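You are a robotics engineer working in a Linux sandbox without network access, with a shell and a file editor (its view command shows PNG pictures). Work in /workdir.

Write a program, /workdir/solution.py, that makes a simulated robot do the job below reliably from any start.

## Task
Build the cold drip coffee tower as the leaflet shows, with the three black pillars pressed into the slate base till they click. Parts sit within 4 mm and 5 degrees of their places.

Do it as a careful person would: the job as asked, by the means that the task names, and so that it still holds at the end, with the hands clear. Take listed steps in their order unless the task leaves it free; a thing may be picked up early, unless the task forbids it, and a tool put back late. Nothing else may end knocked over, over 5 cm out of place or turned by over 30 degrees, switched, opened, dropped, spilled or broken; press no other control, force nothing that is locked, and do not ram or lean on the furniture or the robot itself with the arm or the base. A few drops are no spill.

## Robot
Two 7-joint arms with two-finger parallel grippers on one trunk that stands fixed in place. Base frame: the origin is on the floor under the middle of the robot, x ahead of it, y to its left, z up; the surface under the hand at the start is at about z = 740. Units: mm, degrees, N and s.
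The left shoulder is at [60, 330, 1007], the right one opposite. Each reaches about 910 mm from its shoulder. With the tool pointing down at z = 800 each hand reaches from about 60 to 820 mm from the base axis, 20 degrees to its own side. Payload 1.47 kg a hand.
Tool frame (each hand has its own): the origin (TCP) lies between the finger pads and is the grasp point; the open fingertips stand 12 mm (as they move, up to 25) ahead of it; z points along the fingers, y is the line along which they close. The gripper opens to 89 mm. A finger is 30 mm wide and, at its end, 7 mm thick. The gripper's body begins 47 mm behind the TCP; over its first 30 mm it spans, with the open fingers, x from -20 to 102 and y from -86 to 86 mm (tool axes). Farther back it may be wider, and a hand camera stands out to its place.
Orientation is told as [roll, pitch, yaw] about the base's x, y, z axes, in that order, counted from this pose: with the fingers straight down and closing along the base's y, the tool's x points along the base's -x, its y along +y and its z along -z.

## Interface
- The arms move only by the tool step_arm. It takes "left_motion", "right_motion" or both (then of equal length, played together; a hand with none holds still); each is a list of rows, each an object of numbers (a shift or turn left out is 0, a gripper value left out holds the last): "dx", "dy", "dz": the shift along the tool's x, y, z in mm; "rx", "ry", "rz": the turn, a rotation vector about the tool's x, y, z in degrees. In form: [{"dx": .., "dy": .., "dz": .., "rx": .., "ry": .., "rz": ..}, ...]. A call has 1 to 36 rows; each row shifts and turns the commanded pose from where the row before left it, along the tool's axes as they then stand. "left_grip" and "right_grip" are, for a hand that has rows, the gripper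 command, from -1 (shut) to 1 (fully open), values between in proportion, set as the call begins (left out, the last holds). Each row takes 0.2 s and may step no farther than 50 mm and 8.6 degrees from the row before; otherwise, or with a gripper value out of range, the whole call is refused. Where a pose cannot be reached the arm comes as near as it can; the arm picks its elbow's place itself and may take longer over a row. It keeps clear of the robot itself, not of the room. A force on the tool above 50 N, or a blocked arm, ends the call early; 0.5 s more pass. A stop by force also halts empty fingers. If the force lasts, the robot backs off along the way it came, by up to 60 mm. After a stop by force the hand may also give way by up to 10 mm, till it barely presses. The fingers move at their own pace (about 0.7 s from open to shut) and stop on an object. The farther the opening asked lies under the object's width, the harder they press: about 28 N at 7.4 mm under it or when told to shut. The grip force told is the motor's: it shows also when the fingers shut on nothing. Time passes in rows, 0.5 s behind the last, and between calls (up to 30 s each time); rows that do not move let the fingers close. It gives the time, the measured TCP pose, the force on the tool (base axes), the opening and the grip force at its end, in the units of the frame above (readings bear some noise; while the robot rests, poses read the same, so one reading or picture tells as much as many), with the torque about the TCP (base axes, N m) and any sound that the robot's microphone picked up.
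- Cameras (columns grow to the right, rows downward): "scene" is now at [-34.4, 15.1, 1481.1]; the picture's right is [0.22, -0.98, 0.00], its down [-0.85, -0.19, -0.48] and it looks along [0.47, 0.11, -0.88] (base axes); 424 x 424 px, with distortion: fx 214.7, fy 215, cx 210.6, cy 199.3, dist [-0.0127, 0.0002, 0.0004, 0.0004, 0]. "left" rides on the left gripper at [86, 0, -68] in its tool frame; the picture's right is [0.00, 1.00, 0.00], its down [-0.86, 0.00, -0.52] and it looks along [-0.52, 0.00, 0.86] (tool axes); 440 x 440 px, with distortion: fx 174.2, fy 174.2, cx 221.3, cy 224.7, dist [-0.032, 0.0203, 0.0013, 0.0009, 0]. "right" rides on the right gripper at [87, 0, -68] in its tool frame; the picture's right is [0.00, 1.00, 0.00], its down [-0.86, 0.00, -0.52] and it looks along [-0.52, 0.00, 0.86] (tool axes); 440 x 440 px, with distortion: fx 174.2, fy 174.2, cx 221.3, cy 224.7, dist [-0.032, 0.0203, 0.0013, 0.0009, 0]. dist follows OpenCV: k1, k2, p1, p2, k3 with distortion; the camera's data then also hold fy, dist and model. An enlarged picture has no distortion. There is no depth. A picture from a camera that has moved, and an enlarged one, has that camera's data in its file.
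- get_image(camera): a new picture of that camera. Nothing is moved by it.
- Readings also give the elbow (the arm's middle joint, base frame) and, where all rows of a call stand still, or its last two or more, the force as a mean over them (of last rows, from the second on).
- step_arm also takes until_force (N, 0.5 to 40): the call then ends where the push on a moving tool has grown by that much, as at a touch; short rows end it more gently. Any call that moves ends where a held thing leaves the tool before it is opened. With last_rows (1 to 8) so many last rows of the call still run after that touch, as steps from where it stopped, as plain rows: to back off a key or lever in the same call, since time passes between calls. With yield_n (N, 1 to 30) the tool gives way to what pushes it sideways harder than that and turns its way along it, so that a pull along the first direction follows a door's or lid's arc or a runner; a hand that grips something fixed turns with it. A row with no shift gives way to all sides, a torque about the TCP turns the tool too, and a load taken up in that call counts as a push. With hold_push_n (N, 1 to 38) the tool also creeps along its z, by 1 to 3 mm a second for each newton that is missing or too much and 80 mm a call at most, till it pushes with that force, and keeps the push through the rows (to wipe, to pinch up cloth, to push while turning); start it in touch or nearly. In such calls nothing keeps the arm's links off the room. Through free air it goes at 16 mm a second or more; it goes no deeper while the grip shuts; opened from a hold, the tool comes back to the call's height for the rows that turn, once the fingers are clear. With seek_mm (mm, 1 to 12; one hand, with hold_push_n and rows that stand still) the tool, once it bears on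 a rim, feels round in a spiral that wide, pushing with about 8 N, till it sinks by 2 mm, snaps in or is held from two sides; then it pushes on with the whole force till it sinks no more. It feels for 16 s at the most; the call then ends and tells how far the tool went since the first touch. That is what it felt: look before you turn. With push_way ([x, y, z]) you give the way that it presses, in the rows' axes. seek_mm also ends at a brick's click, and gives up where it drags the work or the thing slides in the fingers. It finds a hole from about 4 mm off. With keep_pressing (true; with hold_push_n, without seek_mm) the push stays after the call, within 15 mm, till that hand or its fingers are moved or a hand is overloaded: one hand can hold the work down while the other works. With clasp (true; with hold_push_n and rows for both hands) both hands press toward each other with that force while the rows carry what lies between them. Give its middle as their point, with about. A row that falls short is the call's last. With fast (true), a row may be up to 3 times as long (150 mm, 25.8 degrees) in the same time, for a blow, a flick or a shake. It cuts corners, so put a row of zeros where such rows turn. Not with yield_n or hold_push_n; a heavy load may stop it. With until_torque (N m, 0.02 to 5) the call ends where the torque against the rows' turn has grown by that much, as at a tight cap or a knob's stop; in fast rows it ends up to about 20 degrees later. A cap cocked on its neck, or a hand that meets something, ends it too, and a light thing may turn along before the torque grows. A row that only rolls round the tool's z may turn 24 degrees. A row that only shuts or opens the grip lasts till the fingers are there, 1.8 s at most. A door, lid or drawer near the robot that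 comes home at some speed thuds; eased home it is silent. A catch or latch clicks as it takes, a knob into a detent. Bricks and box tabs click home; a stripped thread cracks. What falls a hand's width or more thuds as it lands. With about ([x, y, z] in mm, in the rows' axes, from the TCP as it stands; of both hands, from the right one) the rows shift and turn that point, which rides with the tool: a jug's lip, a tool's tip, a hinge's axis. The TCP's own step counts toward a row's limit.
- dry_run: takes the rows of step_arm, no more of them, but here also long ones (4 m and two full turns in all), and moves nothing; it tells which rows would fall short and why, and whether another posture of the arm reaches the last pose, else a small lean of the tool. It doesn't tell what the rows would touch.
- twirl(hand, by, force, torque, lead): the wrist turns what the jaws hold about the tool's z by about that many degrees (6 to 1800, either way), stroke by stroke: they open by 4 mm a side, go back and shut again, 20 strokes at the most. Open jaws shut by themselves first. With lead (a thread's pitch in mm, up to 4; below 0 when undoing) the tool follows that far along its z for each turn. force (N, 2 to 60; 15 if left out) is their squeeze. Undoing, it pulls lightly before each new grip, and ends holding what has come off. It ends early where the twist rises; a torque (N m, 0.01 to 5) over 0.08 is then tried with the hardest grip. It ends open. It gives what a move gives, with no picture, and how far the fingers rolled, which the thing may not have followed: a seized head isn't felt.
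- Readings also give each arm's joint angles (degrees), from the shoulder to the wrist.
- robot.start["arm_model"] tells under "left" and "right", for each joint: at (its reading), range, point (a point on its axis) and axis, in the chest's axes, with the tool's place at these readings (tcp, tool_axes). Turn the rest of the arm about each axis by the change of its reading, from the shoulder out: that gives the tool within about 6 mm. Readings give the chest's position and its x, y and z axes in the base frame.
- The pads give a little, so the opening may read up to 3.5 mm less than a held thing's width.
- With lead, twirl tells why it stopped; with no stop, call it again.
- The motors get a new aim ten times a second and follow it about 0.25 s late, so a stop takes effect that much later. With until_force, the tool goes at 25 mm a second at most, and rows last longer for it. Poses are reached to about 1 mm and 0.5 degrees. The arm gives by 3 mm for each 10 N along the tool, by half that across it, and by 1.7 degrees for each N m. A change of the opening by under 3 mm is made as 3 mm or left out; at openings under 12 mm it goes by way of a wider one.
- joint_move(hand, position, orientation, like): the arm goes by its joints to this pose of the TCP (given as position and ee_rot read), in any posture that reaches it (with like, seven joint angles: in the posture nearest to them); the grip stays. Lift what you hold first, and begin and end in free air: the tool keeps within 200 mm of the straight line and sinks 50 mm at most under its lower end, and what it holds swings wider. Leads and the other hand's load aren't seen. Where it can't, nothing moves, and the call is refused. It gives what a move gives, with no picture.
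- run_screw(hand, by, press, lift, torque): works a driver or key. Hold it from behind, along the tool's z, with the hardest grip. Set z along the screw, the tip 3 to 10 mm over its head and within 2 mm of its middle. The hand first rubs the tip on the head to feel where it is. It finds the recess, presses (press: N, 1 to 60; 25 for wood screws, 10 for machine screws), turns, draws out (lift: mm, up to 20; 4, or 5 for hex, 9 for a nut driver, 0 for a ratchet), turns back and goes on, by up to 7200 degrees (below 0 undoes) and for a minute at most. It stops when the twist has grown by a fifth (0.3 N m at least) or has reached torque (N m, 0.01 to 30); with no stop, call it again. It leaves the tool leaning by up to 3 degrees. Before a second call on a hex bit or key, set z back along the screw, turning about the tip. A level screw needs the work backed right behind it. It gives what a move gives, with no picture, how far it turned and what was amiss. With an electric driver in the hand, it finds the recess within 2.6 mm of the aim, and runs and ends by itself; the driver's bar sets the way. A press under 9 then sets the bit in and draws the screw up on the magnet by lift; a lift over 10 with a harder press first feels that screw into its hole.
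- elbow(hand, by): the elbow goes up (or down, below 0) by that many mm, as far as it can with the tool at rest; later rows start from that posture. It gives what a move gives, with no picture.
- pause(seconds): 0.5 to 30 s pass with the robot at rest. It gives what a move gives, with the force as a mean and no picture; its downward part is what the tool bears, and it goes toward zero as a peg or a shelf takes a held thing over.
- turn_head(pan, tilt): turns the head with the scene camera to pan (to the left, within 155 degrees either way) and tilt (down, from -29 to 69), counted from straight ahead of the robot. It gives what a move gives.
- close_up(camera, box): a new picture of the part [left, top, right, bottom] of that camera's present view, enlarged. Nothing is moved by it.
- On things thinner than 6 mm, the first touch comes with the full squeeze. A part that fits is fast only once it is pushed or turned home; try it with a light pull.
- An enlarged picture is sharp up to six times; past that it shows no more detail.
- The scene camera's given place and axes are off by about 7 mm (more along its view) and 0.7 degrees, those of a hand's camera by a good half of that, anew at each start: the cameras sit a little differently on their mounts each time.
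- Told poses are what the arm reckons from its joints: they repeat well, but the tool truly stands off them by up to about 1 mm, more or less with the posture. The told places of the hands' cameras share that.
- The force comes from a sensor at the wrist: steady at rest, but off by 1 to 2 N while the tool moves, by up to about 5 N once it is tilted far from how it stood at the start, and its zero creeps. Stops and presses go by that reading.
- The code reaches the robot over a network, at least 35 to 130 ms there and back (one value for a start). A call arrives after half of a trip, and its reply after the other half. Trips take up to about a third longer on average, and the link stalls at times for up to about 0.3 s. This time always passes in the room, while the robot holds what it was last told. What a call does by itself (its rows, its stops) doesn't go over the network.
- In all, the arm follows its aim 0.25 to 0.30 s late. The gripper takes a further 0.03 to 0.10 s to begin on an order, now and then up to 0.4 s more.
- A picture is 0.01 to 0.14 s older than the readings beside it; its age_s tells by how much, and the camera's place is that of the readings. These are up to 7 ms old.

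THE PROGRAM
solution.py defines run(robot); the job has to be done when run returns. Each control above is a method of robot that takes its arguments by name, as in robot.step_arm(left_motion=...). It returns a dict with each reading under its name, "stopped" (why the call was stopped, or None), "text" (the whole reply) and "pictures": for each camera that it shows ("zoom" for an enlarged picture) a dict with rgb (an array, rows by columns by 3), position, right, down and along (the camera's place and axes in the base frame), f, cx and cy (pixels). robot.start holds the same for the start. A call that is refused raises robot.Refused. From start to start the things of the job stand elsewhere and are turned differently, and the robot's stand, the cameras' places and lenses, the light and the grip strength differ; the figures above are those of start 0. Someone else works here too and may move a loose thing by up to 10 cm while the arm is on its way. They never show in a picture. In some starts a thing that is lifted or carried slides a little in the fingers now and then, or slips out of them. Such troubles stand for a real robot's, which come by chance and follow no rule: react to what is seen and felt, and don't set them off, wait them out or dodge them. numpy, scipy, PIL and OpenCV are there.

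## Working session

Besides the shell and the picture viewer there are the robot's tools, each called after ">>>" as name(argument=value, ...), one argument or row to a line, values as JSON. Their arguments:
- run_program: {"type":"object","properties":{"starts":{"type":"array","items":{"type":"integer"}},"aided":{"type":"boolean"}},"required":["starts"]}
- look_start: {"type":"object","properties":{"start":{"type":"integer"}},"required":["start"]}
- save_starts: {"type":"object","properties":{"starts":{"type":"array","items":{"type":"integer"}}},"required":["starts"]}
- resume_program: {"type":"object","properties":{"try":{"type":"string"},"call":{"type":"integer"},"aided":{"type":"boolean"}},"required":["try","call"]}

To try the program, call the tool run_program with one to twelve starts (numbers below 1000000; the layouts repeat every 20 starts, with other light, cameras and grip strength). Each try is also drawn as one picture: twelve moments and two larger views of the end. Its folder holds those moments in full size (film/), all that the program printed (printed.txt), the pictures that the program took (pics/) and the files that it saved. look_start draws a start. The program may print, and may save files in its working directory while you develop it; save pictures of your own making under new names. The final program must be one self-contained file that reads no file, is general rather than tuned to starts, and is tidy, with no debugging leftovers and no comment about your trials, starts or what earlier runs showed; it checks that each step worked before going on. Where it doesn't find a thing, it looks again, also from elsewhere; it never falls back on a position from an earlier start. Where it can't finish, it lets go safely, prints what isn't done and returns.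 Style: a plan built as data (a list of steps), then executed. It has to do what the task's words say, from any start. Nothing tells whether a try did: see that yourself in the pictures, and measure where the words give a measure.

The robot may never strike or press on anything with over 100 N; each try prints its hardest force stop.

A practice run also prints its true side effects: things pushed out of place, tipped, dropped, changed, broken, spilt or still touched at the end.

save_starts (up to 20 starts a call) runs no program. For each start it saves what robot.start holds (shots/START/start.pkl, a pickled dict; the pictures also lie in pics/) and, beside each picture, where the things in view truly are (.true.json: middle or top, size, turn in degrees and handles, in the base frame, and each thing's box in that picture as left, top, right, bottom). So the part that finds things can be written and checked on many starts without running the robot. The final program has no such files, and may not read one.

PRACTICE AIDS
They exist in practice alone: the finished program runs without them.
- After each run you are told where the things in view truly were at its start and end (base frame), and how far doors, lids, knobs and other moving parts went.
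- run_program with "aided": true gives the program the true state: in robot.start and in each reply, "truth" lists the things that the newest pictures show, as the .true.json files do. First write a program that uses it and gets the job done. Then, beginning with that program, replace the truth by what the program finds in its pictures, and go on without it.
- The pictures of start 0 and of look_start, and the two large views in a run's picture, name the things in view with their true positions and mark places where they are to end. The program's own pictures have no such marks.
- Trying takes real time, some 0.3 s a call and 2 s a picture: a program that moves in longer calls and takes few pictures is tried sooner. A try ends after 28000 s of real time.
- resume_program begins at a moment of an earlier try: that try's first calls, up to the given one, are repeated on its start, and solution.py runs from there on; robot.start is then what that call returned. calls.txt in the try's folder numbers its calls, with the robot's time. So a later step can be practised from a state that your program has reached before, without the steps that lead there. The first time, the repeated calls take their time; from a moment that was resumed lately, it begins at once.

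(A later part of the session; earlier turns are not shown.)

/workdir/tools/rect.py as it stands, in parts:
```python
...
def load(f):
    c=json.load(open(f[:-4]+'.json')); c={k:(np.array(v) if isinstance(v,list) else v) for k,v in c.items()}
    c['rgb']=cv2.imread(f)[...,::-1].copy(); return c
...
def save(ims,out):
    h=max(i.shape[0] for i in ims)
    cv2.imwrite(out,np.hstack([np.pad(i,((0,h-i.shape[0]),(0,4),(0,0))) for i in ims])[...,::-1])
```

>>> run_program(
  starts=[1,2,6,7,9,13,16,17],
  aided=true,
)

```text
start 1: the program ran to its end; ended at 16 s after 17 calls; force stops 0; side effects: none; picture: runs/008_start1/film.png
truly, at the start (base frame, mm): slate base middle [588.0, 164.0, 755.0], turned 115.0 degrees; brass pillar middle [461.0, -10.0, 797.0], turned -90.0 degrees; brass pillar middle [571.0, -10.0, 797.0], turned -90.0 degrees; brass pillar middle [681.0, -10.0, 797.0], turned -90.0 degrees; walnut deck middle [489.0, 465.0, 765.0], turned -90.0 degrees; walnut deck middle [653.0, 465.0, 765.0], turned -90.0 degrees; glass beaker middle [648.0, -72.0, 782.0], turned -56.0 degrees; grounds cup middle [583.0, -189.0, 797.0], turned -90.0 degrees; drip screen middle [404.0, -115.0, 759.0], turned 63.0 degrees; water tank middle [679.0, -189.0, 800.0], turned -90.0 degrees; tank lid middle [440.0, -208.0, 763.0], turned 62.0 degrees; black pillar middle [461.0, 330.0, 815.0], turned -90.0 degrees; black pillar middle [571.0, 330.0, 815.0], turned -90.0 degrees; black pillar middle [681.0, 330.0, 815.0], turned -90.0 degrees; bamboo peg board middle [571.0, -105.0, 763.0], turned -90.0 degrees; bamboo rack board middle [571.0, 425.0, 751.0], turned -90.0 degrees
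truly, at the end (base frame, mm): slate base middle [588.0, 164.0, 755.0], turned 115.0 degrees; brass pillar middle [461.0, -10.0, 797.0], turned -90.0 degrees; brass pillar middle [571.0, -10.0, 797.0], turned -90.0 degrees; brass pillar middle [681.0, -10.0, 797.0], turned -90.0 degrees; walnut deck middle [489.0, 465.0, 765.0], turned -90.0 degrees; walnut deck middle [653.0, 465.0, 765.0], turned -90.0 degrees; glass beaker middle [648.0, -72.0, 782.0], turned -56.0 degrees; grounds cup middle [583.0, -189.0, 797.0], turned -90.0 degrees; drip screen middle [404.0, -115.0, 759.0], turned 63.0 degrees; water tank middle [679.0, -189.0, 800.0], turned -90.0 degrees; tank lid middle [440.0, -208.0, 763.0], turned 62.0 degrees; black pillar middle [461.0, 330.0, 815.0], turned -90.0 degrees; black pillar middle [571.0, 330.0, 815.0], turned -90.0 degrees; black pillar middle [681.0, 330.0, 815.0], turned -90.0 degrees; bamboo rack board middle [571.0, 425.0, 751.0], turned -90.0 degrees; bamboo peg board middle [571.0, -105.0, 763.0], turned -90.0 degrees
left go aim [ 423.6  186.5 1100. ] -> [423.3, 186.6, 1100.2] [0.0, 0.0, -0.1] F [-0.3, -0.2, -0.4] M [0.03, -0.04, 0.01] op 88.8 0.0 None J [  39  -17  -14  112   -4   85 -154] []
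right go aim [ 441.5 -138.3 1100. ] -> [441.1, -138.7, 1100.1] [0.1, 0.0, 0.0] F [-0.4, 0.0, -0.2] M [-0.01, -0.06, 0.01] op 88.8 0.1 None J [  83  -16  -48  105  -12   85 -143] []
ik [[ 15. -33.   0. 131.  -3.  72.  15.]] [1.20118594e-13] [382.18326348]
right jump aim [ 400. -250. 1080.] -> [400.0, -250.1, 1079.8] [0.0, 9.8, 179.9] F [-0.2, 0.1, -0.2] M [-0.02, -0.03, 0.0] op 88.8 0.0 None J [ 14 -33   0 131  -2  73  15] []
ik [[ -4. -35.   0. 133.   1.  73.  -4.]] [4.10595161e-13] [376.000163]
left jump aim [ 400.  350. 1080.] -> [400.3, 350.2, 1079.1] [0.0, 9.9, -179.8] F [-0.4, -0.2, 0.1] M [0.02, -0.07, 0.01] op 88.8 0.2 None J [ -4 -35   0 133   1  73  -4] []
right go aim [ 520. -300. 1050.] -> [520.4, -300.2, 1050.6] [0.0, 20.3, -120.1] F [0.1, -0.2, -0.1] M [0.02, 0.01, 0.0] op 88.8 0.0 None J [ 29 -13 -30 119  13  63 -66] []
left go aim [ 520.  420. 1050.] -> [520.4, 420.0, 1050.3] [0.1, 20.0, 120.0] F [-0.2, 0.0, 0.1] M [0.0, -0.02, 0.01] op 88.8 0.0 None J [  9  -6 -28 112  18  70 -84] []

start 2: the program ran to its end; ended at 17 s after 17 calls; force stops 0; side effects: none; picture: runs/008_start2/film.png
truly, at the start (base frame, mm): slate base middle [567.0, 206.0, 755.0], turned 38.0 degrees; brass pillar middle [511.0, 40.0, 797.0], turned -90.0 degrees; brass pillar middle [621.0, 40.0, 797.0], turned -90.0 degrees; brass pillar middle [731.0, 40.0, 797.0], turned -90.0 degrees; walnut deck middle [539.0, 515.0, 765.0], turned -90.0 degrees; walnut deck middle [703.0, 515.0, 765.0], turned -90.0 degrees; glass beaker middle [711.0, -63.0, 782.0], turned -90.0 degrees; grounds cup middle [633.0, -139.0, 797.0], turned -90.0 degrees; drip screen middle [598.0, -54.0, 761.0], turned 150.0 degrees; water tank middle [729.0, -139.0, 800.0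], turned -90.0 degrees; tank lid middle [466.0, -149.0, 763.0], turned -137.0 degrees; black pillar middle [511.0, 380.0, 815.0], turned -90.0 degrees; black pillar middle [621.0, 380.0, 815.0], turned -90.0 degrees; black pillar middle [731.0, 380.0, 815.0], turned -90.0 degrees; bamboo peg board middle [621.0, -55.0, 763.0], turned -90.0 degrees
truly, at the end (base frame, mm): slate base middle [567.0, 206.0, 755.0], turned 38.0 degrees; brass pillar middle [511.0, 40.0, 797.0], turned -90.0 degrees; brass pillar middle [621.0, 40.0, 797.0], turned -90.0 degrees; brass pillar middle [731.0, 40.0, 797.0], turned -90.0 degrees; walnut deck middle [539.0, 515.0, 765.0], turned -90.0 degrees; walnut deck middle [703.0, 515.0, 765.0], turned -90.0 degrees; glass beaker middle [711.0, -63.0, 782.0], turned -90.0 degrees; grounds cup middle [633.0, -139.0, 797.0], turned -90.0 degrees; drip screen middle [598.0, -54.0, 761.0], turned 150.0 degrees; water tank middle [729.0, -139.0, 800.0], turned -90.0 degrees; tank lid middle [466.0, -149.0, 763.0], turned -137.0 degrees; black pillar middle [511.0, 380.0, 815.0], turned -90.0 degrees; black pillar middle [621.0, 380.0, 815.0], turned -90.0 degrees; black pillar middle [731.0, 380.0, 815.0], turned -90.0 degrees; bamboo rack board middle [621.0, 475.0, 751.0], turned -90.0 degrees; bamboo peg board middle [621.0, -55.0, 763.0], turned -90.0 degrees
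left go aim [ 412.2  210.4 1100. ] -> [411.8, 210.8, 1100.0] [0.0, 0.0, -0.1] F [-0.1, 0.4, -0.1] M [-0.07, -0.01, -0.01] op 88.8 0.2 None J [  38  -21  -15  115   -6   85 -156] []
right go aim [ 446.  -123.2 1100. ] -> [445.9, -123.6, 1100.1] [0.0, 0.0, -0.1] F [0.3, 0.0, 0.0] M [-0.01, 0.04, 0.0] op 88.8 0.0 None J [  40   -8  -10  103   -1   84 -151] []
ik [[ 15. -33.   0. 131.  -3.  72.  15.]] [1.90528127e-13] [382.37431359]
right jump aim [ 400. -250. 1080.] -> [400.0, -250.1, 1080.4] [-0.1, 10.1, 179.9] F [0.1, 0.1, 0.1] M [-0.02, 0.03, 0.0] op 88.8 0.2 None J [ 14 -33   0 131  -2  72  15] []
ik [[ -4. -35.   0. 133.   1.  73.  -4.]] [7.23037992e-13] [376.02351235]
left jump aim [ 400.  350. 1080.] -> [400.1, 350.5, 1079.5] [-0.1, 10.2, -179.8] F [-0.2, -0.2, 0.2] M [0.04, -0.03, 0.0] op 88.8 0.1 None J [ -4 -36   0 133   0  72  -4] []
right go aim [ 520. -300. 1050.] -> [520.2, -300.1, 1050.0] [0.1, 20.1, -119.8] F [-0.1, -0.1, 0.3] M [0.0, -0.01, 0.0] op 88.8 0.0 None J [ 28 -13 -29 119  13  63 -66] []
left go aim [ 520.  420. 1050.] -> [520.5, 420.4, 1049.5] [0.1, 20.2, 120.1] F [-0.4, 0.2, 0.0] M [-0.01, -0.08, 0.01] op 88.8 0.0 None J [ 10  -6 -28 112  18  70 -84] []

start 6: the program ran to its end; ended at 16 s after 17 calls; force stops 0; side effects: none; picture: runs/008_start6/film.png
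truly, at the start (base frame, mm): slate base middle [595.0, 127.0, 755.0], turned -172.0 degrees; brass pillar middle [511.0, -60.0, 797.0], turned -90.0 degrees; brass pillar middle [621.0, -60.0, 797.0], turned -90.0 degrees; brass pillar middle [731.0, -60.0, 797.0], turned -90.0 degrees; walnut deck middle [538.0, 416.0, 765.0], turned -88.0 degrees; walnut deck middle [702.0, 422.0, 765.0], turned -88.0 degrees; glass beaker middle [721.0, -140.0, 782.0], turned -90.0 degrees; grounds cup middle [633.0, -239.0, 797.0], turned -90.0 degrees; drip screen middle [467.0, -260.0, 761.0], turned -16.0 degrees; water tank middle [729.0, -239.0, 800.0], turned -90.0 degrees; tank lid middle [452.0, -148.0, 762.0], turned 18.0 degrees; black pillar middle [516.0, 280.0, 815.0], turned -88.0 degrees; black pillar middle [626.0, 284.0, 815.0], turned -88.0 degrees; black pillar middle [736.0, 289.0, 815.0], turned -88.0 degrees; bamboo rack board middle [622.0, 379.0, 751.0], turned -88.0 degrees; bamboo peg board middle [621.0, -155.0, 763.0], turned -90.0 degrees
truly, at the end (base frame, mm): slate base middle [595.0, 127.0, 755.0], turned -172.0 degrees; brass pillar middle [511.0, -60.0, 797.0], turned -90.0 degrees; brass pillar middle [621.0, -60.0, 797.0], turned -90.0 degrees; brass pillar middle [731.0, -60.0, 797.0], turned -90.0 degrees; walnut deck middle [538.0, 416.0, 765.0], turned -88.0 degrees; walnut deck middle [702.0, 422.0, 765.0], turned -88.0 degrees; glass beaker middle [721.0, -140.0, 782.0], turned -90.0 degrees; grounds cup middle [633.0, -239.0, 797.0], turned -90.0 degrees; drip screen middle [467.0, -260.0, 761.0], turned -16.0 degrees; water tank middle [729.0, -239.0, 800.0], turned -90.0 degrees; tank lid middle [452.0, -148.0, 762.0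], turned 18.0 degrees; black pillar middle [516.0, 280.0, 815.0], turned -88.0 degrees; black pillar middle [626.0, 284.0, 815.0], turned -88.0 degrees; black pillar middle [736.0, 289.0, 815.0], turned -88.0 degrees; bamboo rack board middle [622.0, 379.0, 751.0], turned -88.0 degrees; bamboo peg board middle [621.0, -155.0, 763.0], turned -90.0 degrees
left go aim [ 460.1  217.  1100. ] -> [460.5, 216.8, 1100.2] [0.1, 0.0, -0.1] F [0.2, 0.2, -0.1] M [-0.03, 0.02, 0.0] op 88.8 0.1 None J [  75  -20  -49  107  -15   86 -151] []
right go aim [ 375.4 -111.3 1100. ] -> [375.5, -111.3, 1099.8] [0.0, 0.0, 0.0] F [0.0, 0.1, -0.1] M [0.0, -0.01, -0.01] op 88.8 0.1 None J [  48  -18  -11  113   -4   85 -142] []
ik [[ 15. -33.   0. 131.  -3.  72.  15.]] [5.12171953e-13] [382.18190817]
right jump aim [ 400. -250. 1080.] -> [400.3, -250.1, 1080.3] [0.0, 10.2, 180.0] F [-0.1, 0.5, -0.2] M [-0.07, -0.02, -0.02] op 88.8 0.1 None J [ 13 -34   1 131  -2  72  15] []
ik [[ -4. -35.   0. 133.   1.  73.  -4.]] [1.19906079e-13] [375.90477005]
left jump aim [ 400.  350. 1080.] -> [399.6, 350.1, 1080.3] [-0.1, 9.9, -179.9] F [0.7, -0.3, -0.2] M [0.04, 0.09, 0.02] op 88.8 0.1 None J [ -4 -35   0 133   0  73  -4] []
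right go aim [ 520. -300. 1050.] -> [520.3, -299.6, 1050.2] [0.2, 20.0, -119.8] F [0.1, 0.9, 0.6] M [-0.14, 0.03, -0.01] op 88.8 0.1 None J [ 27 -13 -28 119  13  63 -66] []
left go aim [ 520.  420. 1050.] -> [520.4, 420.1, 1050.0] [0.1, 20.0, 120.0] F [0.2, -0.3, 0.1] M [0.05, 0.03, 0.02] op 88.8 0.1 None J [ 10  -6 -28 112  18  70 -84] []

start 7: the program ran to its end; ended at 16 s after 17 calls; force stops 0; side effects: none; picture: runs/008_start7/film.png
truly, at the start (base frame, mm): slate base middle [556.0, 159.0, 755.0], turned 143.0 degrees; brass pillar middle [411.0, -10.0, 797.0], turned -90.0 degrees; brass pillar middle [521.0, -10.0, 797.0], turned -90.0 degrees; brass pillar middle [631.0, -10.0, 797.0], turned -90.0 degrees; walnut deck middle [450.0, 463.0, 765.0], turned -92.0 degrees; walnut deck middle [614.0, 457.0, 765.0], turned -92.0 degrees; glass beaker middle [441.0, -208.0, 782.0], turned 125.0 degrees; grounds cup middle [533.0, -189.0, 797.0], turned -90.0 degrees; drip screen middle [581.0, -121.0, 761.0], turned 98.0 degrees; water tank middle [629.0, -189.0, 800.0], turned -90.0 degrees; tank lid middle [429.0, -113.0, 763.0], turned 144.0 degrees; black pillar middle [416.0, 330.0, 815.0], turned -92.0 degrees; black pillar middle [526.0, 325.0, 815.0], turned -92.0 degrees; black pillar middle [636.0, 321.0, 815.0], turned -92.0 degrees; bamboo peg board middle [521.0, -105.0, 763.0], turned -90.0 degrees; bamboo rack board middle [530.0, 420.0, 751.0], turned -92.0 degrees
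truly, at the end (base frame, mm): slate base middle [556.0, 159.0, 755.0], turned 143.0 degrees; brass pillar middle [411.0, -10.0, 797.0], turned -90.0 degrees; brass pillar middle [521.0, -10.0, 797.0], turned -90.0 degrees; brass pillar middle [631.0, -10.0, 797.0], turned -90.0 degrees; walnut deck middle [450.0, 463.0, 765.0], turned -92.0 degrees; walnut deck middle [614.0, 457.0, 765.0], turned -92.0 degrees; glass beaker middle [441.0, -208.0, 782.0], turned 125.0 degrees; grounds cup middle [533.0, -189.0, 797.0], turned -90.0 degrees; drip screen middle [581.0, -121.0, 761.0], turned 98.0 degrees; water tank middle [629.0, -189.0, 800.0], turned -90.0 degrees; tank lid middle [429.0, -113.0, 763.0], turned 144.0 degrees; black pillar middle [416.0, 330.0, 815.0], turned -92.0 degrees; black pillar middle [526.0, 325.0, 815.0], turned -92.0 degrees; black pillar middle [636.0, 321.0, 815.0], turned -92.0 degrees; bamboo rack board middle [530.0, 420.0, 751.0], turned -92.0 degrees; bamboo peg board middle [521.0, -105.0, 763.0], turned -90.0 degrees
left go aim [ 469.4  255.5 1100. ] -> [469.5, 255.0, 1100.1] [0.0, -0.1, -0.1] F [0.2, 0.1, -0.2] M [-0.01, 0.02, 0.0] op 88.9 0.1 None J [  87  -29  -58  106  -24   90 -148] []
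right go aim [ 433.2 -163.4 1100. ] -> [433.2, -163.5, 1099.8] [0.0, 0.0, -0.1] F [-0.2, -0.3, 0.0] M [0.05, -0.03, 0.0] op 88.9 0.0 None J [  82  -21  -47  108  -16   87 -142] []
ik [[ 15. -33.   0. 131.  -3.  72.  15.]] [1.47764626e-13] [382.35561525]
right jump aim [ 400. -250. 1080.] -> [400.1, -249.9, 1079.6] [0.1, 10.1, 179.9] F [0.0, -0.1, 0.3] M [0.01, 0.0, 0.0] op 88.9 0.0 None J [ 14 -33   0 131  -2  72  16] []
ik [[ -4. -35.   0. 133.   1.  73.  -4.]] [1.70925759e-13] [376.17703406]
left jump aim [ 400.  350. 1080.] -> [400.0, 350.1, 1079.7] [0.0, 10.1, -179.9] F [0.4, -0.2, 0.0] M [0.0, 0.06, 0.0] op 88.9 0.0 None J [ -4 -35   0 133   1  73  -4] []
right go aim [ 520. -300. 1050.] -> [520.4, -299.5, 1050.5] [0.0, 20.2, -120.1] F [0.5, -0.3, 0.1] M [0.03, 0.09, 0.04] op 88.9 0.1 None J [ 28 -13 -30 119  13  63 -66] []
left go aim [ 520.  420. 1050.] -> [520.5, 420.5, 1049.7] [0.2, 20.2, 120.1] F [0.4, 0.1, 0.2] M [-0.03, 0.04, -0.05] op 88.9 0.1 None J [  9  -6 -28 112  18  70 -84] []

start 9: the program ran to its end; ended at 15 s after 17 calls; force stops 0; side effects: none; picture: runs/008_start9/film.png
truly, at the start (base frame, mm): slate base middle [433.0, 57.0, 755.0], turned 37.0 degrees; brass pillar middle [417.0, -109.0, 797.0], turned -91.0 degrees; brass pillar middle [527.0, -112.0, 797.0], turned -91.0 degrees; brass pillar middle [637.0, -115.0, 797.0], turned -91.0 degrees; walnut deck middle [435.0, 355.0, 765.0], turned -85.0 degrees; walnut deck middle [598.0, 368.0, 765.0], turned -85.0 degrees; glass beaker middle [673.0, -198.0, 782.0], turned 178.0 degrees; grounds cup middle [535.0, -291.0, 797.0], turned -91.0 degrees; drip screen middle [488.0, -217.0, 761.0], turned -56.0 degrees; water tank middle [631.0, -294.0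, 800.0], turned -91.0 degrees; tank lid middle [450.0, -301.0, 763.0], turned 115.0 degrees; black pillar middle [418.0, 218.0, 815.0], turned -85.0 degrees; black pillar middle [528.0, 227.0, 815.0], turned -85.0 degrees; black pillar middle [637.0, 236.0, 815.0], turned -85.0 degrees; bamboo rack board middle [520.0, 322.0, 751.0], turned -85.0 degrees; bamboo peg board middle [525.0, -207.0, 763.0], turned -91.0 degrees
truly, at the end (base frame, mm): slate base middle [433.0, 57.0, 755.0], turned 37.0 degrees; brass pillar middle [417.0, -109.0, 797.0], turned -91.0 degrees; brass pillar middle [527.0, -112.0, 797.0], turned -91.0 degrees; brass pillar middle [637.0, -115.0, 797.0], turned -91.0 degrees; walnut deck middle [435.0, 355.0, 765.0], turned -85.0 degrees; walnut deck middle [598.0, 368.0, 765.0], turned -85.0 degrees; glass beaker middle [673.0, -198.0, 782.0], turned 178.0 degrees; grounds cup middle [535.0, -291.0, 797.0], turned -91.0 degrees; drip screen middle [488.0, -217.0, 761.0], turned -56.0 degrees; water tank middle [631.0, -294.0, 800.0], turned -91.0 degrees; tank lid middle [450.0, -301.0, 763.0], turned 115.0 degrees; black pillar middle [418.0, 218.0, 815.0], turned -85.0 degrees; black pillar middle [528.0, 227.0, 815.0], turned -85.0 degrees; black pillar middle [637.0, 236.0, 815.0], turned -85.0 degrees; bamboo peg board middle [525.0, -207.0, 763.0], turned -91.0 degrees; bamboo rack board middle [520.0, 322.0, 751.0], turned -85.0 degrees
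left go aim [ 426.6  180.1 1100. ] -> [426.2, 180.4, 1100.5] [0.0, 0.0, 0.0] F [0.1, 0.0, -0.1] M [-0.01, 0.01, 0.0] op 88.9 0.2 None J [  39  -16  -14  111   -4   85 -154] []
right go aim [ 414.1 -206.8 1100. ] -> [414.0, -206.3, 1099.4] [0.0, -0.1, -0.1] F [-0.3, 0.0, 0.1] M [0.01, -0.03, 0.0] op 88.9 0.1 None J [  80  -31  -44  114  -21   90 -140] []
ik [[ 15. -33.   0. 131.  -3.  72.  15.]] [3.89147968e-13] [382.39111797]
right jump aim [ 400. -250. 1080.] -> [399.6, -250.4, 1079.8] [-0.1, 9.8, -179.8] F [-0.1, 0.1, 0.0] M [-0.01, -0.01, 0.01] op 88.9 0.1 None J [ 14 -33   0 131  -2  73  15] []
ik [[ -4. -35.   0. 133.   1.  73.  -4.]] [1.95099834e-13] [376.16666148]
left jump aim [ 400.  350. 1080.] -> [399.7, 349.8, 1079.9] [-0.1, 10.0, 179.9] F [0.4, 0.2, 0.1] M [-0.02, 0.04, 0.0] op 88.9 0.0 None J [ -5 -35   1 133   1  73  -4] []
right go aim [ 520. -300. 1050.] -> [520.3, -300.1, 1050.0] [0.1, 20.3, -120.1] F [0.0, 0.0, 0.0] M [0.0, -0.01, 0.0] op 88.9 0.0 None J [ 29 -13 -30 120  12  62 -66] []
left go aim [ 520.  420. 1050.] -> [520.4, 420.7, 1049.5] [0.2, 19.9, 120.2] F [0.4, 0.1, -0.1] M [-0.03, 0.04, -0.02] op 88.9 0.0 None J [  8  -6 -27 112  18  70 -84] []

start 13: the program ran to its end; ended at 16 s after 17 calls; force stops 0; side effects: none; picture: runs/008_start13/film.png
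truly, at the start (base frame, mm): slate base middle [514.0, 215.0, 755.0], turned -99.0 degrees; brass pillar middle [461.0, 40.0, 797.0], turned -90.0 degrees; brass pillar middle [571.0, 40.0, 797.0], turned -90.0 degrees; brass pillar middle [681.0, 40.0, 797.0], turned -90.0 degrees; walnut deck middle [490.0, 507.0, 765.0], turned -86.0 degrees; walnut deck middle [654.0, 517.0, 765.0], turned -86.0 degrees; glass beaker middle [671.0, -40.0, 782.0], turned -90.0 degrees; grounds cup middle [583.0, -139.0, 797.0], turned -90.0 degrees; drip screen middle [557.0, -32.0, 761.0], turned -80.0 degrees; water tank middle [679.0, -139.0, 800.0], turned -90.0 degrees; tank lid middle [436.0, -23.0, 763.0], turned 12.0 degrees; black pillar middle [471.0, 370.0, 815.0], turned -86.0 degrees; black pillar middle [581.0, 377.0, 815.0], turned -86.0 degrees; black pillar middle [691.0, 384.0, 815.0], turned -86.0 degrees; bamboo peg board middle [571.0, -55.0, 763.0], turned -90.0 degrees; bamboo rack board middle [575.0, 472.0, 751.0], turned -86.0 degrees
truly, at the end (base frame, mm): slate base middle [514.0, 215.0, 755.0], turned -99.0 degrees; brass pillar middle [461.0, 40.0, 797.0], turned -90.0 degrees; brass pillar middle [571.0, 40.0, 797.0], turned -90.0 degrees; brass pillar middle [681.0, 40.0, 797.0], turned -90.0 degrees; walnut deck middle [490.0, 507.0, 765.0], turned -86.0 degrees; walnut deck middle [654.0, 517.0, 765.0], turned -86.0 degrees; glass beaker middle [671.0, -40.0, 782.0], turned -90.0 degrees; grounds cup middle [583.0, -139.0, 797.0], turned -90.0 degrees; drip screen middle [557.0, -32.0, 761.0], turned -80.0 degrees; water tank middle [679.0, -139.0, 800.0], turned -90.0 degrees; tank lid middle [436.0, -23.0, 763.0], turned 12.0 degrees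; black pillar middle [471.0, 370.0, 815.0], turned -86.0 degrees; black pillar middle [581.0, 377.0, 815.0], turned -86.0 degrees; black pillar middle [691.0, 384.0, 815.0], turned -86.0 degrees; bamboo rack board middle [575.0, 472.0, 751.0], turned -86.0 degrees; bamboo peg board middle [571.0, -55.0, 763.0], turned -90.0 degrees
left go aim [ 383.3  259.1 1100. ] -> [383.2, 258.9, 1100.2] [0.0, -0.2, 0.0] F [0.0, 0.0, -0.3] M [-0.01, -0.01, 0.0] op 88.8 0.1 None J [  82  -47  -43  120  -30   97 -135] []
right go aim [ 452.4  -98.2 1100. ] -> [452.0, -98.6, 1099.9] [0.0, 0.0, 0.0] F [0.0, 0.3, 0.0] M [-0.04, 0.01, 0.02] op 88.8 0.2 None J [  30   -4    0  100    0   84 -150] []
ik [[ 15. -33.   0. 131.  -3.  72.  15.]] [3.69258679e-13] [382.60157068]
right jump aim [ 400. -250. 1080.] -> [399.7, -250.2, 1080.4] [0.1, 10.1, 179.9] F [0.3, 0.3, 0.0] M [-0.04, 0.05, 0.0] op 88.8 0.0 None J [ 14 -33   1 131  -2  72  15] []
ik [[ -4. -35.   0. 133.   1.  73.  -4.]] [1.41008804e-13] [376.24209345]
left jump aim [ 400.  350. 1080.] -> [400.1, 350.1, 1079.7] [0.0, 9.9, -179.9] F [0.0, 0.3, 0.4] M [-0.06, 0.02, 0.0] op 88.8 0.0 None J [ -3 -35   0 133   0  73  -4] []
right go aim [ 520. -300. 1050.] -> [520.0, -299.4, 1050.2] [0.4, 20.0, -119.8] F [0.2, -0.3, -0.4] M [0.07, 0.0, 0.02] op 88.8 0.1 None J [ 28 -13 -29 120  12  62 -66] []
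left go aim [ 520.  420. 1050.] -> [519.9, 420.1, 1050.3] [0.0, 20.1, 120.1] F [0.6, -0.7, 0.9] M [0.14, 0.11, -0.01] op 88.8 0.1 None J [ 10  -7 -28 113  18  70 -84] []

start 16: the program ran to its end; ended at 17 s after 17 calls; force stops 0; side effects: none; picture: runs/008_start16/film.png
truly, at the start (base frame, mm): slate base middle [579.0, 81.0, 755.0], turned 82.0 degrees; brass pillar middle [461.0, -110.0, 797.0], turned -90.0 degrees; brass pillar middle [571.0, -110.0, 797.0], turned -90.0 degrees; brass pillar middle [681.0, -110.0, 797.0], turned -90.0 degrees; walnut deck middle [485.0, 362.0, 765.0], turned -88.0 degrees; walnut deck middle [649.0, 368.0, 765.0], turned -88.0 degrees; glass beaker middle [671.0, -190.0, 782.0], turned -90.0 degrees; grounds cup middle [583.0, -289.0, 797.0], turned -90.0 degrees; drip screen middle [597.0, -218.0, 761.0], turned -161.0 degrees; water tank middle [417.0, -193.0, 796.0], turned -175.0 degrees; tank lid middle [460.0, -295.0, 763.0], turned 27.0 degrees; black pillar middle [462.0, 226.0, 815.0], turned -88.0 degrees; black pillar middle [571.0, 230.0, 815.0], turned -88.0 degrees; black pillar middle [681.0, 234.0, 815.0], turned -88.0 degrees; bamboo rack board middle [568.0, 325.0, 751.0], turned -88.0 degrees; bamboo peg board middle [571.0, -205.0, 763.0], turned -90.0 degrees
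truly, at the end (base frame, mm): slate base middle [579.0, 81.0, 755.0], turned 82.0 degrees; brass pillar middle [461.0, -110.0, 797.0], turned -90.0 degrees; brass pillar middle [571.0, -110.0, 797.0], turned -90.0 degrees; brass pillar middle [681.0, -110.0, 797.0], turned -90.0 degrees; walnut deck middle [485.0, 362.0, 765.0], turned -88.0 degrees; walnut deck middle [649.0, 368.0, 765.0], turned -88.0 degrees; glass beaker middle [671.0, -190.0, 782.0], turned -90.0 degrees; grounds cup middle [583.0, -289.0, 797.0], turned -90.0 degrees; drip screen middle [597.0, -218.0, 761.0], turned -161.0 degrees; water tank middle [417.0, -193.0, 796.0], turned -175.0 degrees; tank lid middle [460.0, -295.0, 763.0], turned 27.0 degrees; black pillar middle [462.0, 226.0, 815.0], turned -88.0 degrees; black pillar middle [571.0, 230.0, 815.0], turned -88.0 degrees; black pillar middle [681.0, 234.0, 815.0], turned -88.0 degrees; bamboo peg board middle [571.0, -205.0, 763.0], turned -90.0 degrees; bamboo rack board middle [568.0, 325.0, 751.0], turned -88.0 degrees
left go aim [ 453.   228.3 1100. ] -> [452.7, 228.4, 1099.5] [0.0, 0.0, 0.0] F [0.1, 0.5, -0.5] M [-0.07, 0.02, 0.0] op 88.8 0.1 None J [  72  -22  -46  109  -16   86 -151] []
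right go aim [ 431.3 -169.5 1100. ] -> [431.1, -168.9, 1100.0] [0.0, -0.2, -0.1] F [0.0, -0.1, -0.2] M [0.01, -0.01, -0.01] op 88.8 0.2 None J [  84  -24  -48  109  -18   87 -140] []
ik [[ 15. -33.   0. 131.  -3.  72.  15.]] [4.72657868e-13] [382.36641142]
right jump aim [ 400. -250. 1080.] -> [400.2, -249.8, 1079.5] [0.1, 10.1, -179.8] F [-0.1, -0.1, 0.1] M [0.0, -0.03, 0.01] op 88.8 0.0 None J [ 15 -33   0 131  -3  72  15] []
ik [[ -4. -35.   0. 133.   1.  73.  -4.]] [3.60761901e-13] [375.98261937]
left jump aim [ 400.  350. 1080.] -> [399.8, 350.5, 1079.6] [0.0, 10.0, 179.9] F [0.6, -0.1, -0.1] M [0.02, 0.1, 0.0] op 88.8 0.1 None J [ -3 -35   0 133   0  73  -4] []
right go aim [ 520. -300. 1050.] -> [520.8, -299.8, 1049.9] [0.0, 20.0, -119.9] F [-0.4, -0.1, 0.6] M [-0.03, -0.05, -0.01] op 88.8 0.1 None J [ 29 -13 -30 119  12  63 -66] []
left go aim [ 520.  420. 1050.] -> [520.3, 419.7, 1049.6] [-0.2, 20.1, 119.9] F [0.3, -0.2, 0.2] M [0.02, 0.06, -0.02] op 88.8 0.0 None J [ 10  -7 -28 113  18  70 -84] []

start 17: the program ran to its end; ended at 16 s after 17 calls; force stops 0; side effects: none; picture: runs/008_start17/film.png
truly, at the start (base frame, mm): slate base middle [435.0, 53.0, 755.0], turned 85.0 degrees; brass pillar middle [419.0, -112.0, 797.0], turned -87.0 degrees; brass pillar middle [529.0, -107.0, 797.0], turned -87.0 degrees; brass pillar middle [639.0, -102.0, 797.0], turned -87.0 degrees; walnut deck middle [431.0, 358.0, 765.0], turned -87.0 degrees; walnut deck middle [594.0, 367.0, 765.0], turned -87.0 degrees; glass beaker middle [656.0, -201.0, 782.0], turned -77.0 degrees; grounds cup middle [549.0, -286.0, 797.0], turned -87.0 degrees; drip screen middle [507.0, -209.0, 761.0], turned -138.0 degrees; water tank middle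 [645.0, -281.0, 800.0], turned -87.0 degrees; tank lid middle [389.0, -218.0, 763.0], turned 138.0 degrees; black pillar middle [410.0, 221.0, 815.0], turned -87.0 degrees; black pillar middle [520.0, 228.0, 815.0], turned -87.0 degrees; black pillar middle [630.0, 234.0, 815.0], turned -87.0 degrees; bamboo peg board middle [533.0, -202.0, 763.0], turned -87.0 degrees; bamboo rack board middle [515.0, 322.0, 751.0], turned -87.0 degrees
truly, at the end (base frame, mm): slate base middle [435.0, 53.0, 755.0], turned 85.0 degrees; brass pillar middle [419.0, -112.0, 797.0], turned -87.0 degrees; brass pillar middle [529.0, -107.0, 797.0], turned -87.0 degrees; brass pillar middle [639.0, -102.0, 797.0], turned -87.0 degrees; walnut deck middle [431.0, 358.0, 765.0], turned -87.0 degrees; walnut deck middle [594.0, 367.0, 765.0], turned -87.0 degrees; glass beaker middle [656.0, -201.0, 782.0], turned -77.0 degrees; grounds cup middle [549.0, -286.0, 797.0], turned -87.0 degrees; drip screen middle [507.0, -209.0, 761.0], turned -138.0 degrees; water tank middle [645.0, -281.0, 800.0], turned -87.0 degrees; tank lid middle [389.0, -218.0, 763.0], turned 138.0 degrees; black pillar middle [410.0, 221.0, 815.0], turned -87.0 degrees; black pillar middle [520.0, 228.0, 815.0], turned -87.0 degrees; black pillar middle [630.0, 234.0, 815.0], turned -87.0 degrees; bamboo peg board middle [533.0, -202.0, 763.0], turned -87.0 degrees; bamboo rack board middle [515.0, 322.0, 751.0], turned -87.0 degrees
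left go aim [ 379.8   94.3 1100. ] -> [380.0, 94.4, 1100.4] [0.0, 0.0, -0.1] F [-0.1, -0.5, -0.1] M [0.07, -0.02, -0.01] op 88.8 0.0 None J [  50  -16  -12  111   -3   84 -141] []
right go aim [ 398.6 -235.2 1100. ] -> [398.9, -234.9, 1100.1] [0.0, -0.1, 0.0] F [0.0, -0.1, -0.4] M [0.01, 0.01, 0.0] op 88.8 0.0 None J [  77  -37  -42  117  -24   92 -140] []
ik [[ 15. -33.   0. 131.  -3.  72.  15.]] [1.36284919e-13] [382.14150178]
right jump aim [ 400. -250. 1080.] -> [399.7, -249.5, 1080.0] [-0.1, 9.8, 180.0] F [-0.3, -0.2, -0.3] M [0.02, -0.04, -0.01] op 88.8 0.1 None J [ 15 -33   0 131  -3  73  16] []
ik [[ -4. -35.   0. 133.   1.  73.  -4.]] [5.57163922e-13] [376.07531838]
left jump aim [ 400.  350. 1080.] -> [399.4, 350.1, 1080.7] [0.0, 9.9, -179.9] F [-0.2, 0.0, 0.6] M [-0.01, 0.01, -0.02] op 88.8 0.1 None J [ -3 -35   0 132   0  73  -4] []
right go aim [ 520. -300. 1050.] -> [520.1, -299.5, 1050.0] [0.1, 20.3, -119.9] F [-0.1, -0.2, -0.1] M [0.04, -0.01, 0.01] op 88.8 0.1 None J [ 30 -13 -31 120  12  62 -66] []
left go aim [ 520.  420. 1050.] -> [520.7, 419.9, 1049.8] [0.0, 20.1, 120.0] F [-0.1, -0.2, 0.0] M [0.02, -0.02, -0.01] op 88.8 0.0 None J [ 10  -7 -28 112  18  70 -84] []
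```

```bash
cd /workdir; python3 - <<'E'
import pickle
from PIL import Image
S=[1,2,6,7,9,13,16,17]
M=Image.new('RGB',(5*330,4*330+0))
M2=Image.new('RGB',(5*330,4*330+0))
for i,s in enumerate(S):
    d=pickle.load(open(f'runs/008_start{s}/data.pkl','rb'))
    for j,k in enumerate((1,3,5,8,9)):
        (M if i<4 else M2).paste(Image.fromarray(d[k]['pic']['rgb']).resize((330,330),Image.LANCZOS),(330*j,330*(i%4)))
M.save('tmp/m.png');M2.save('tmp/m2.png')
E
```

```text
(no output)
```

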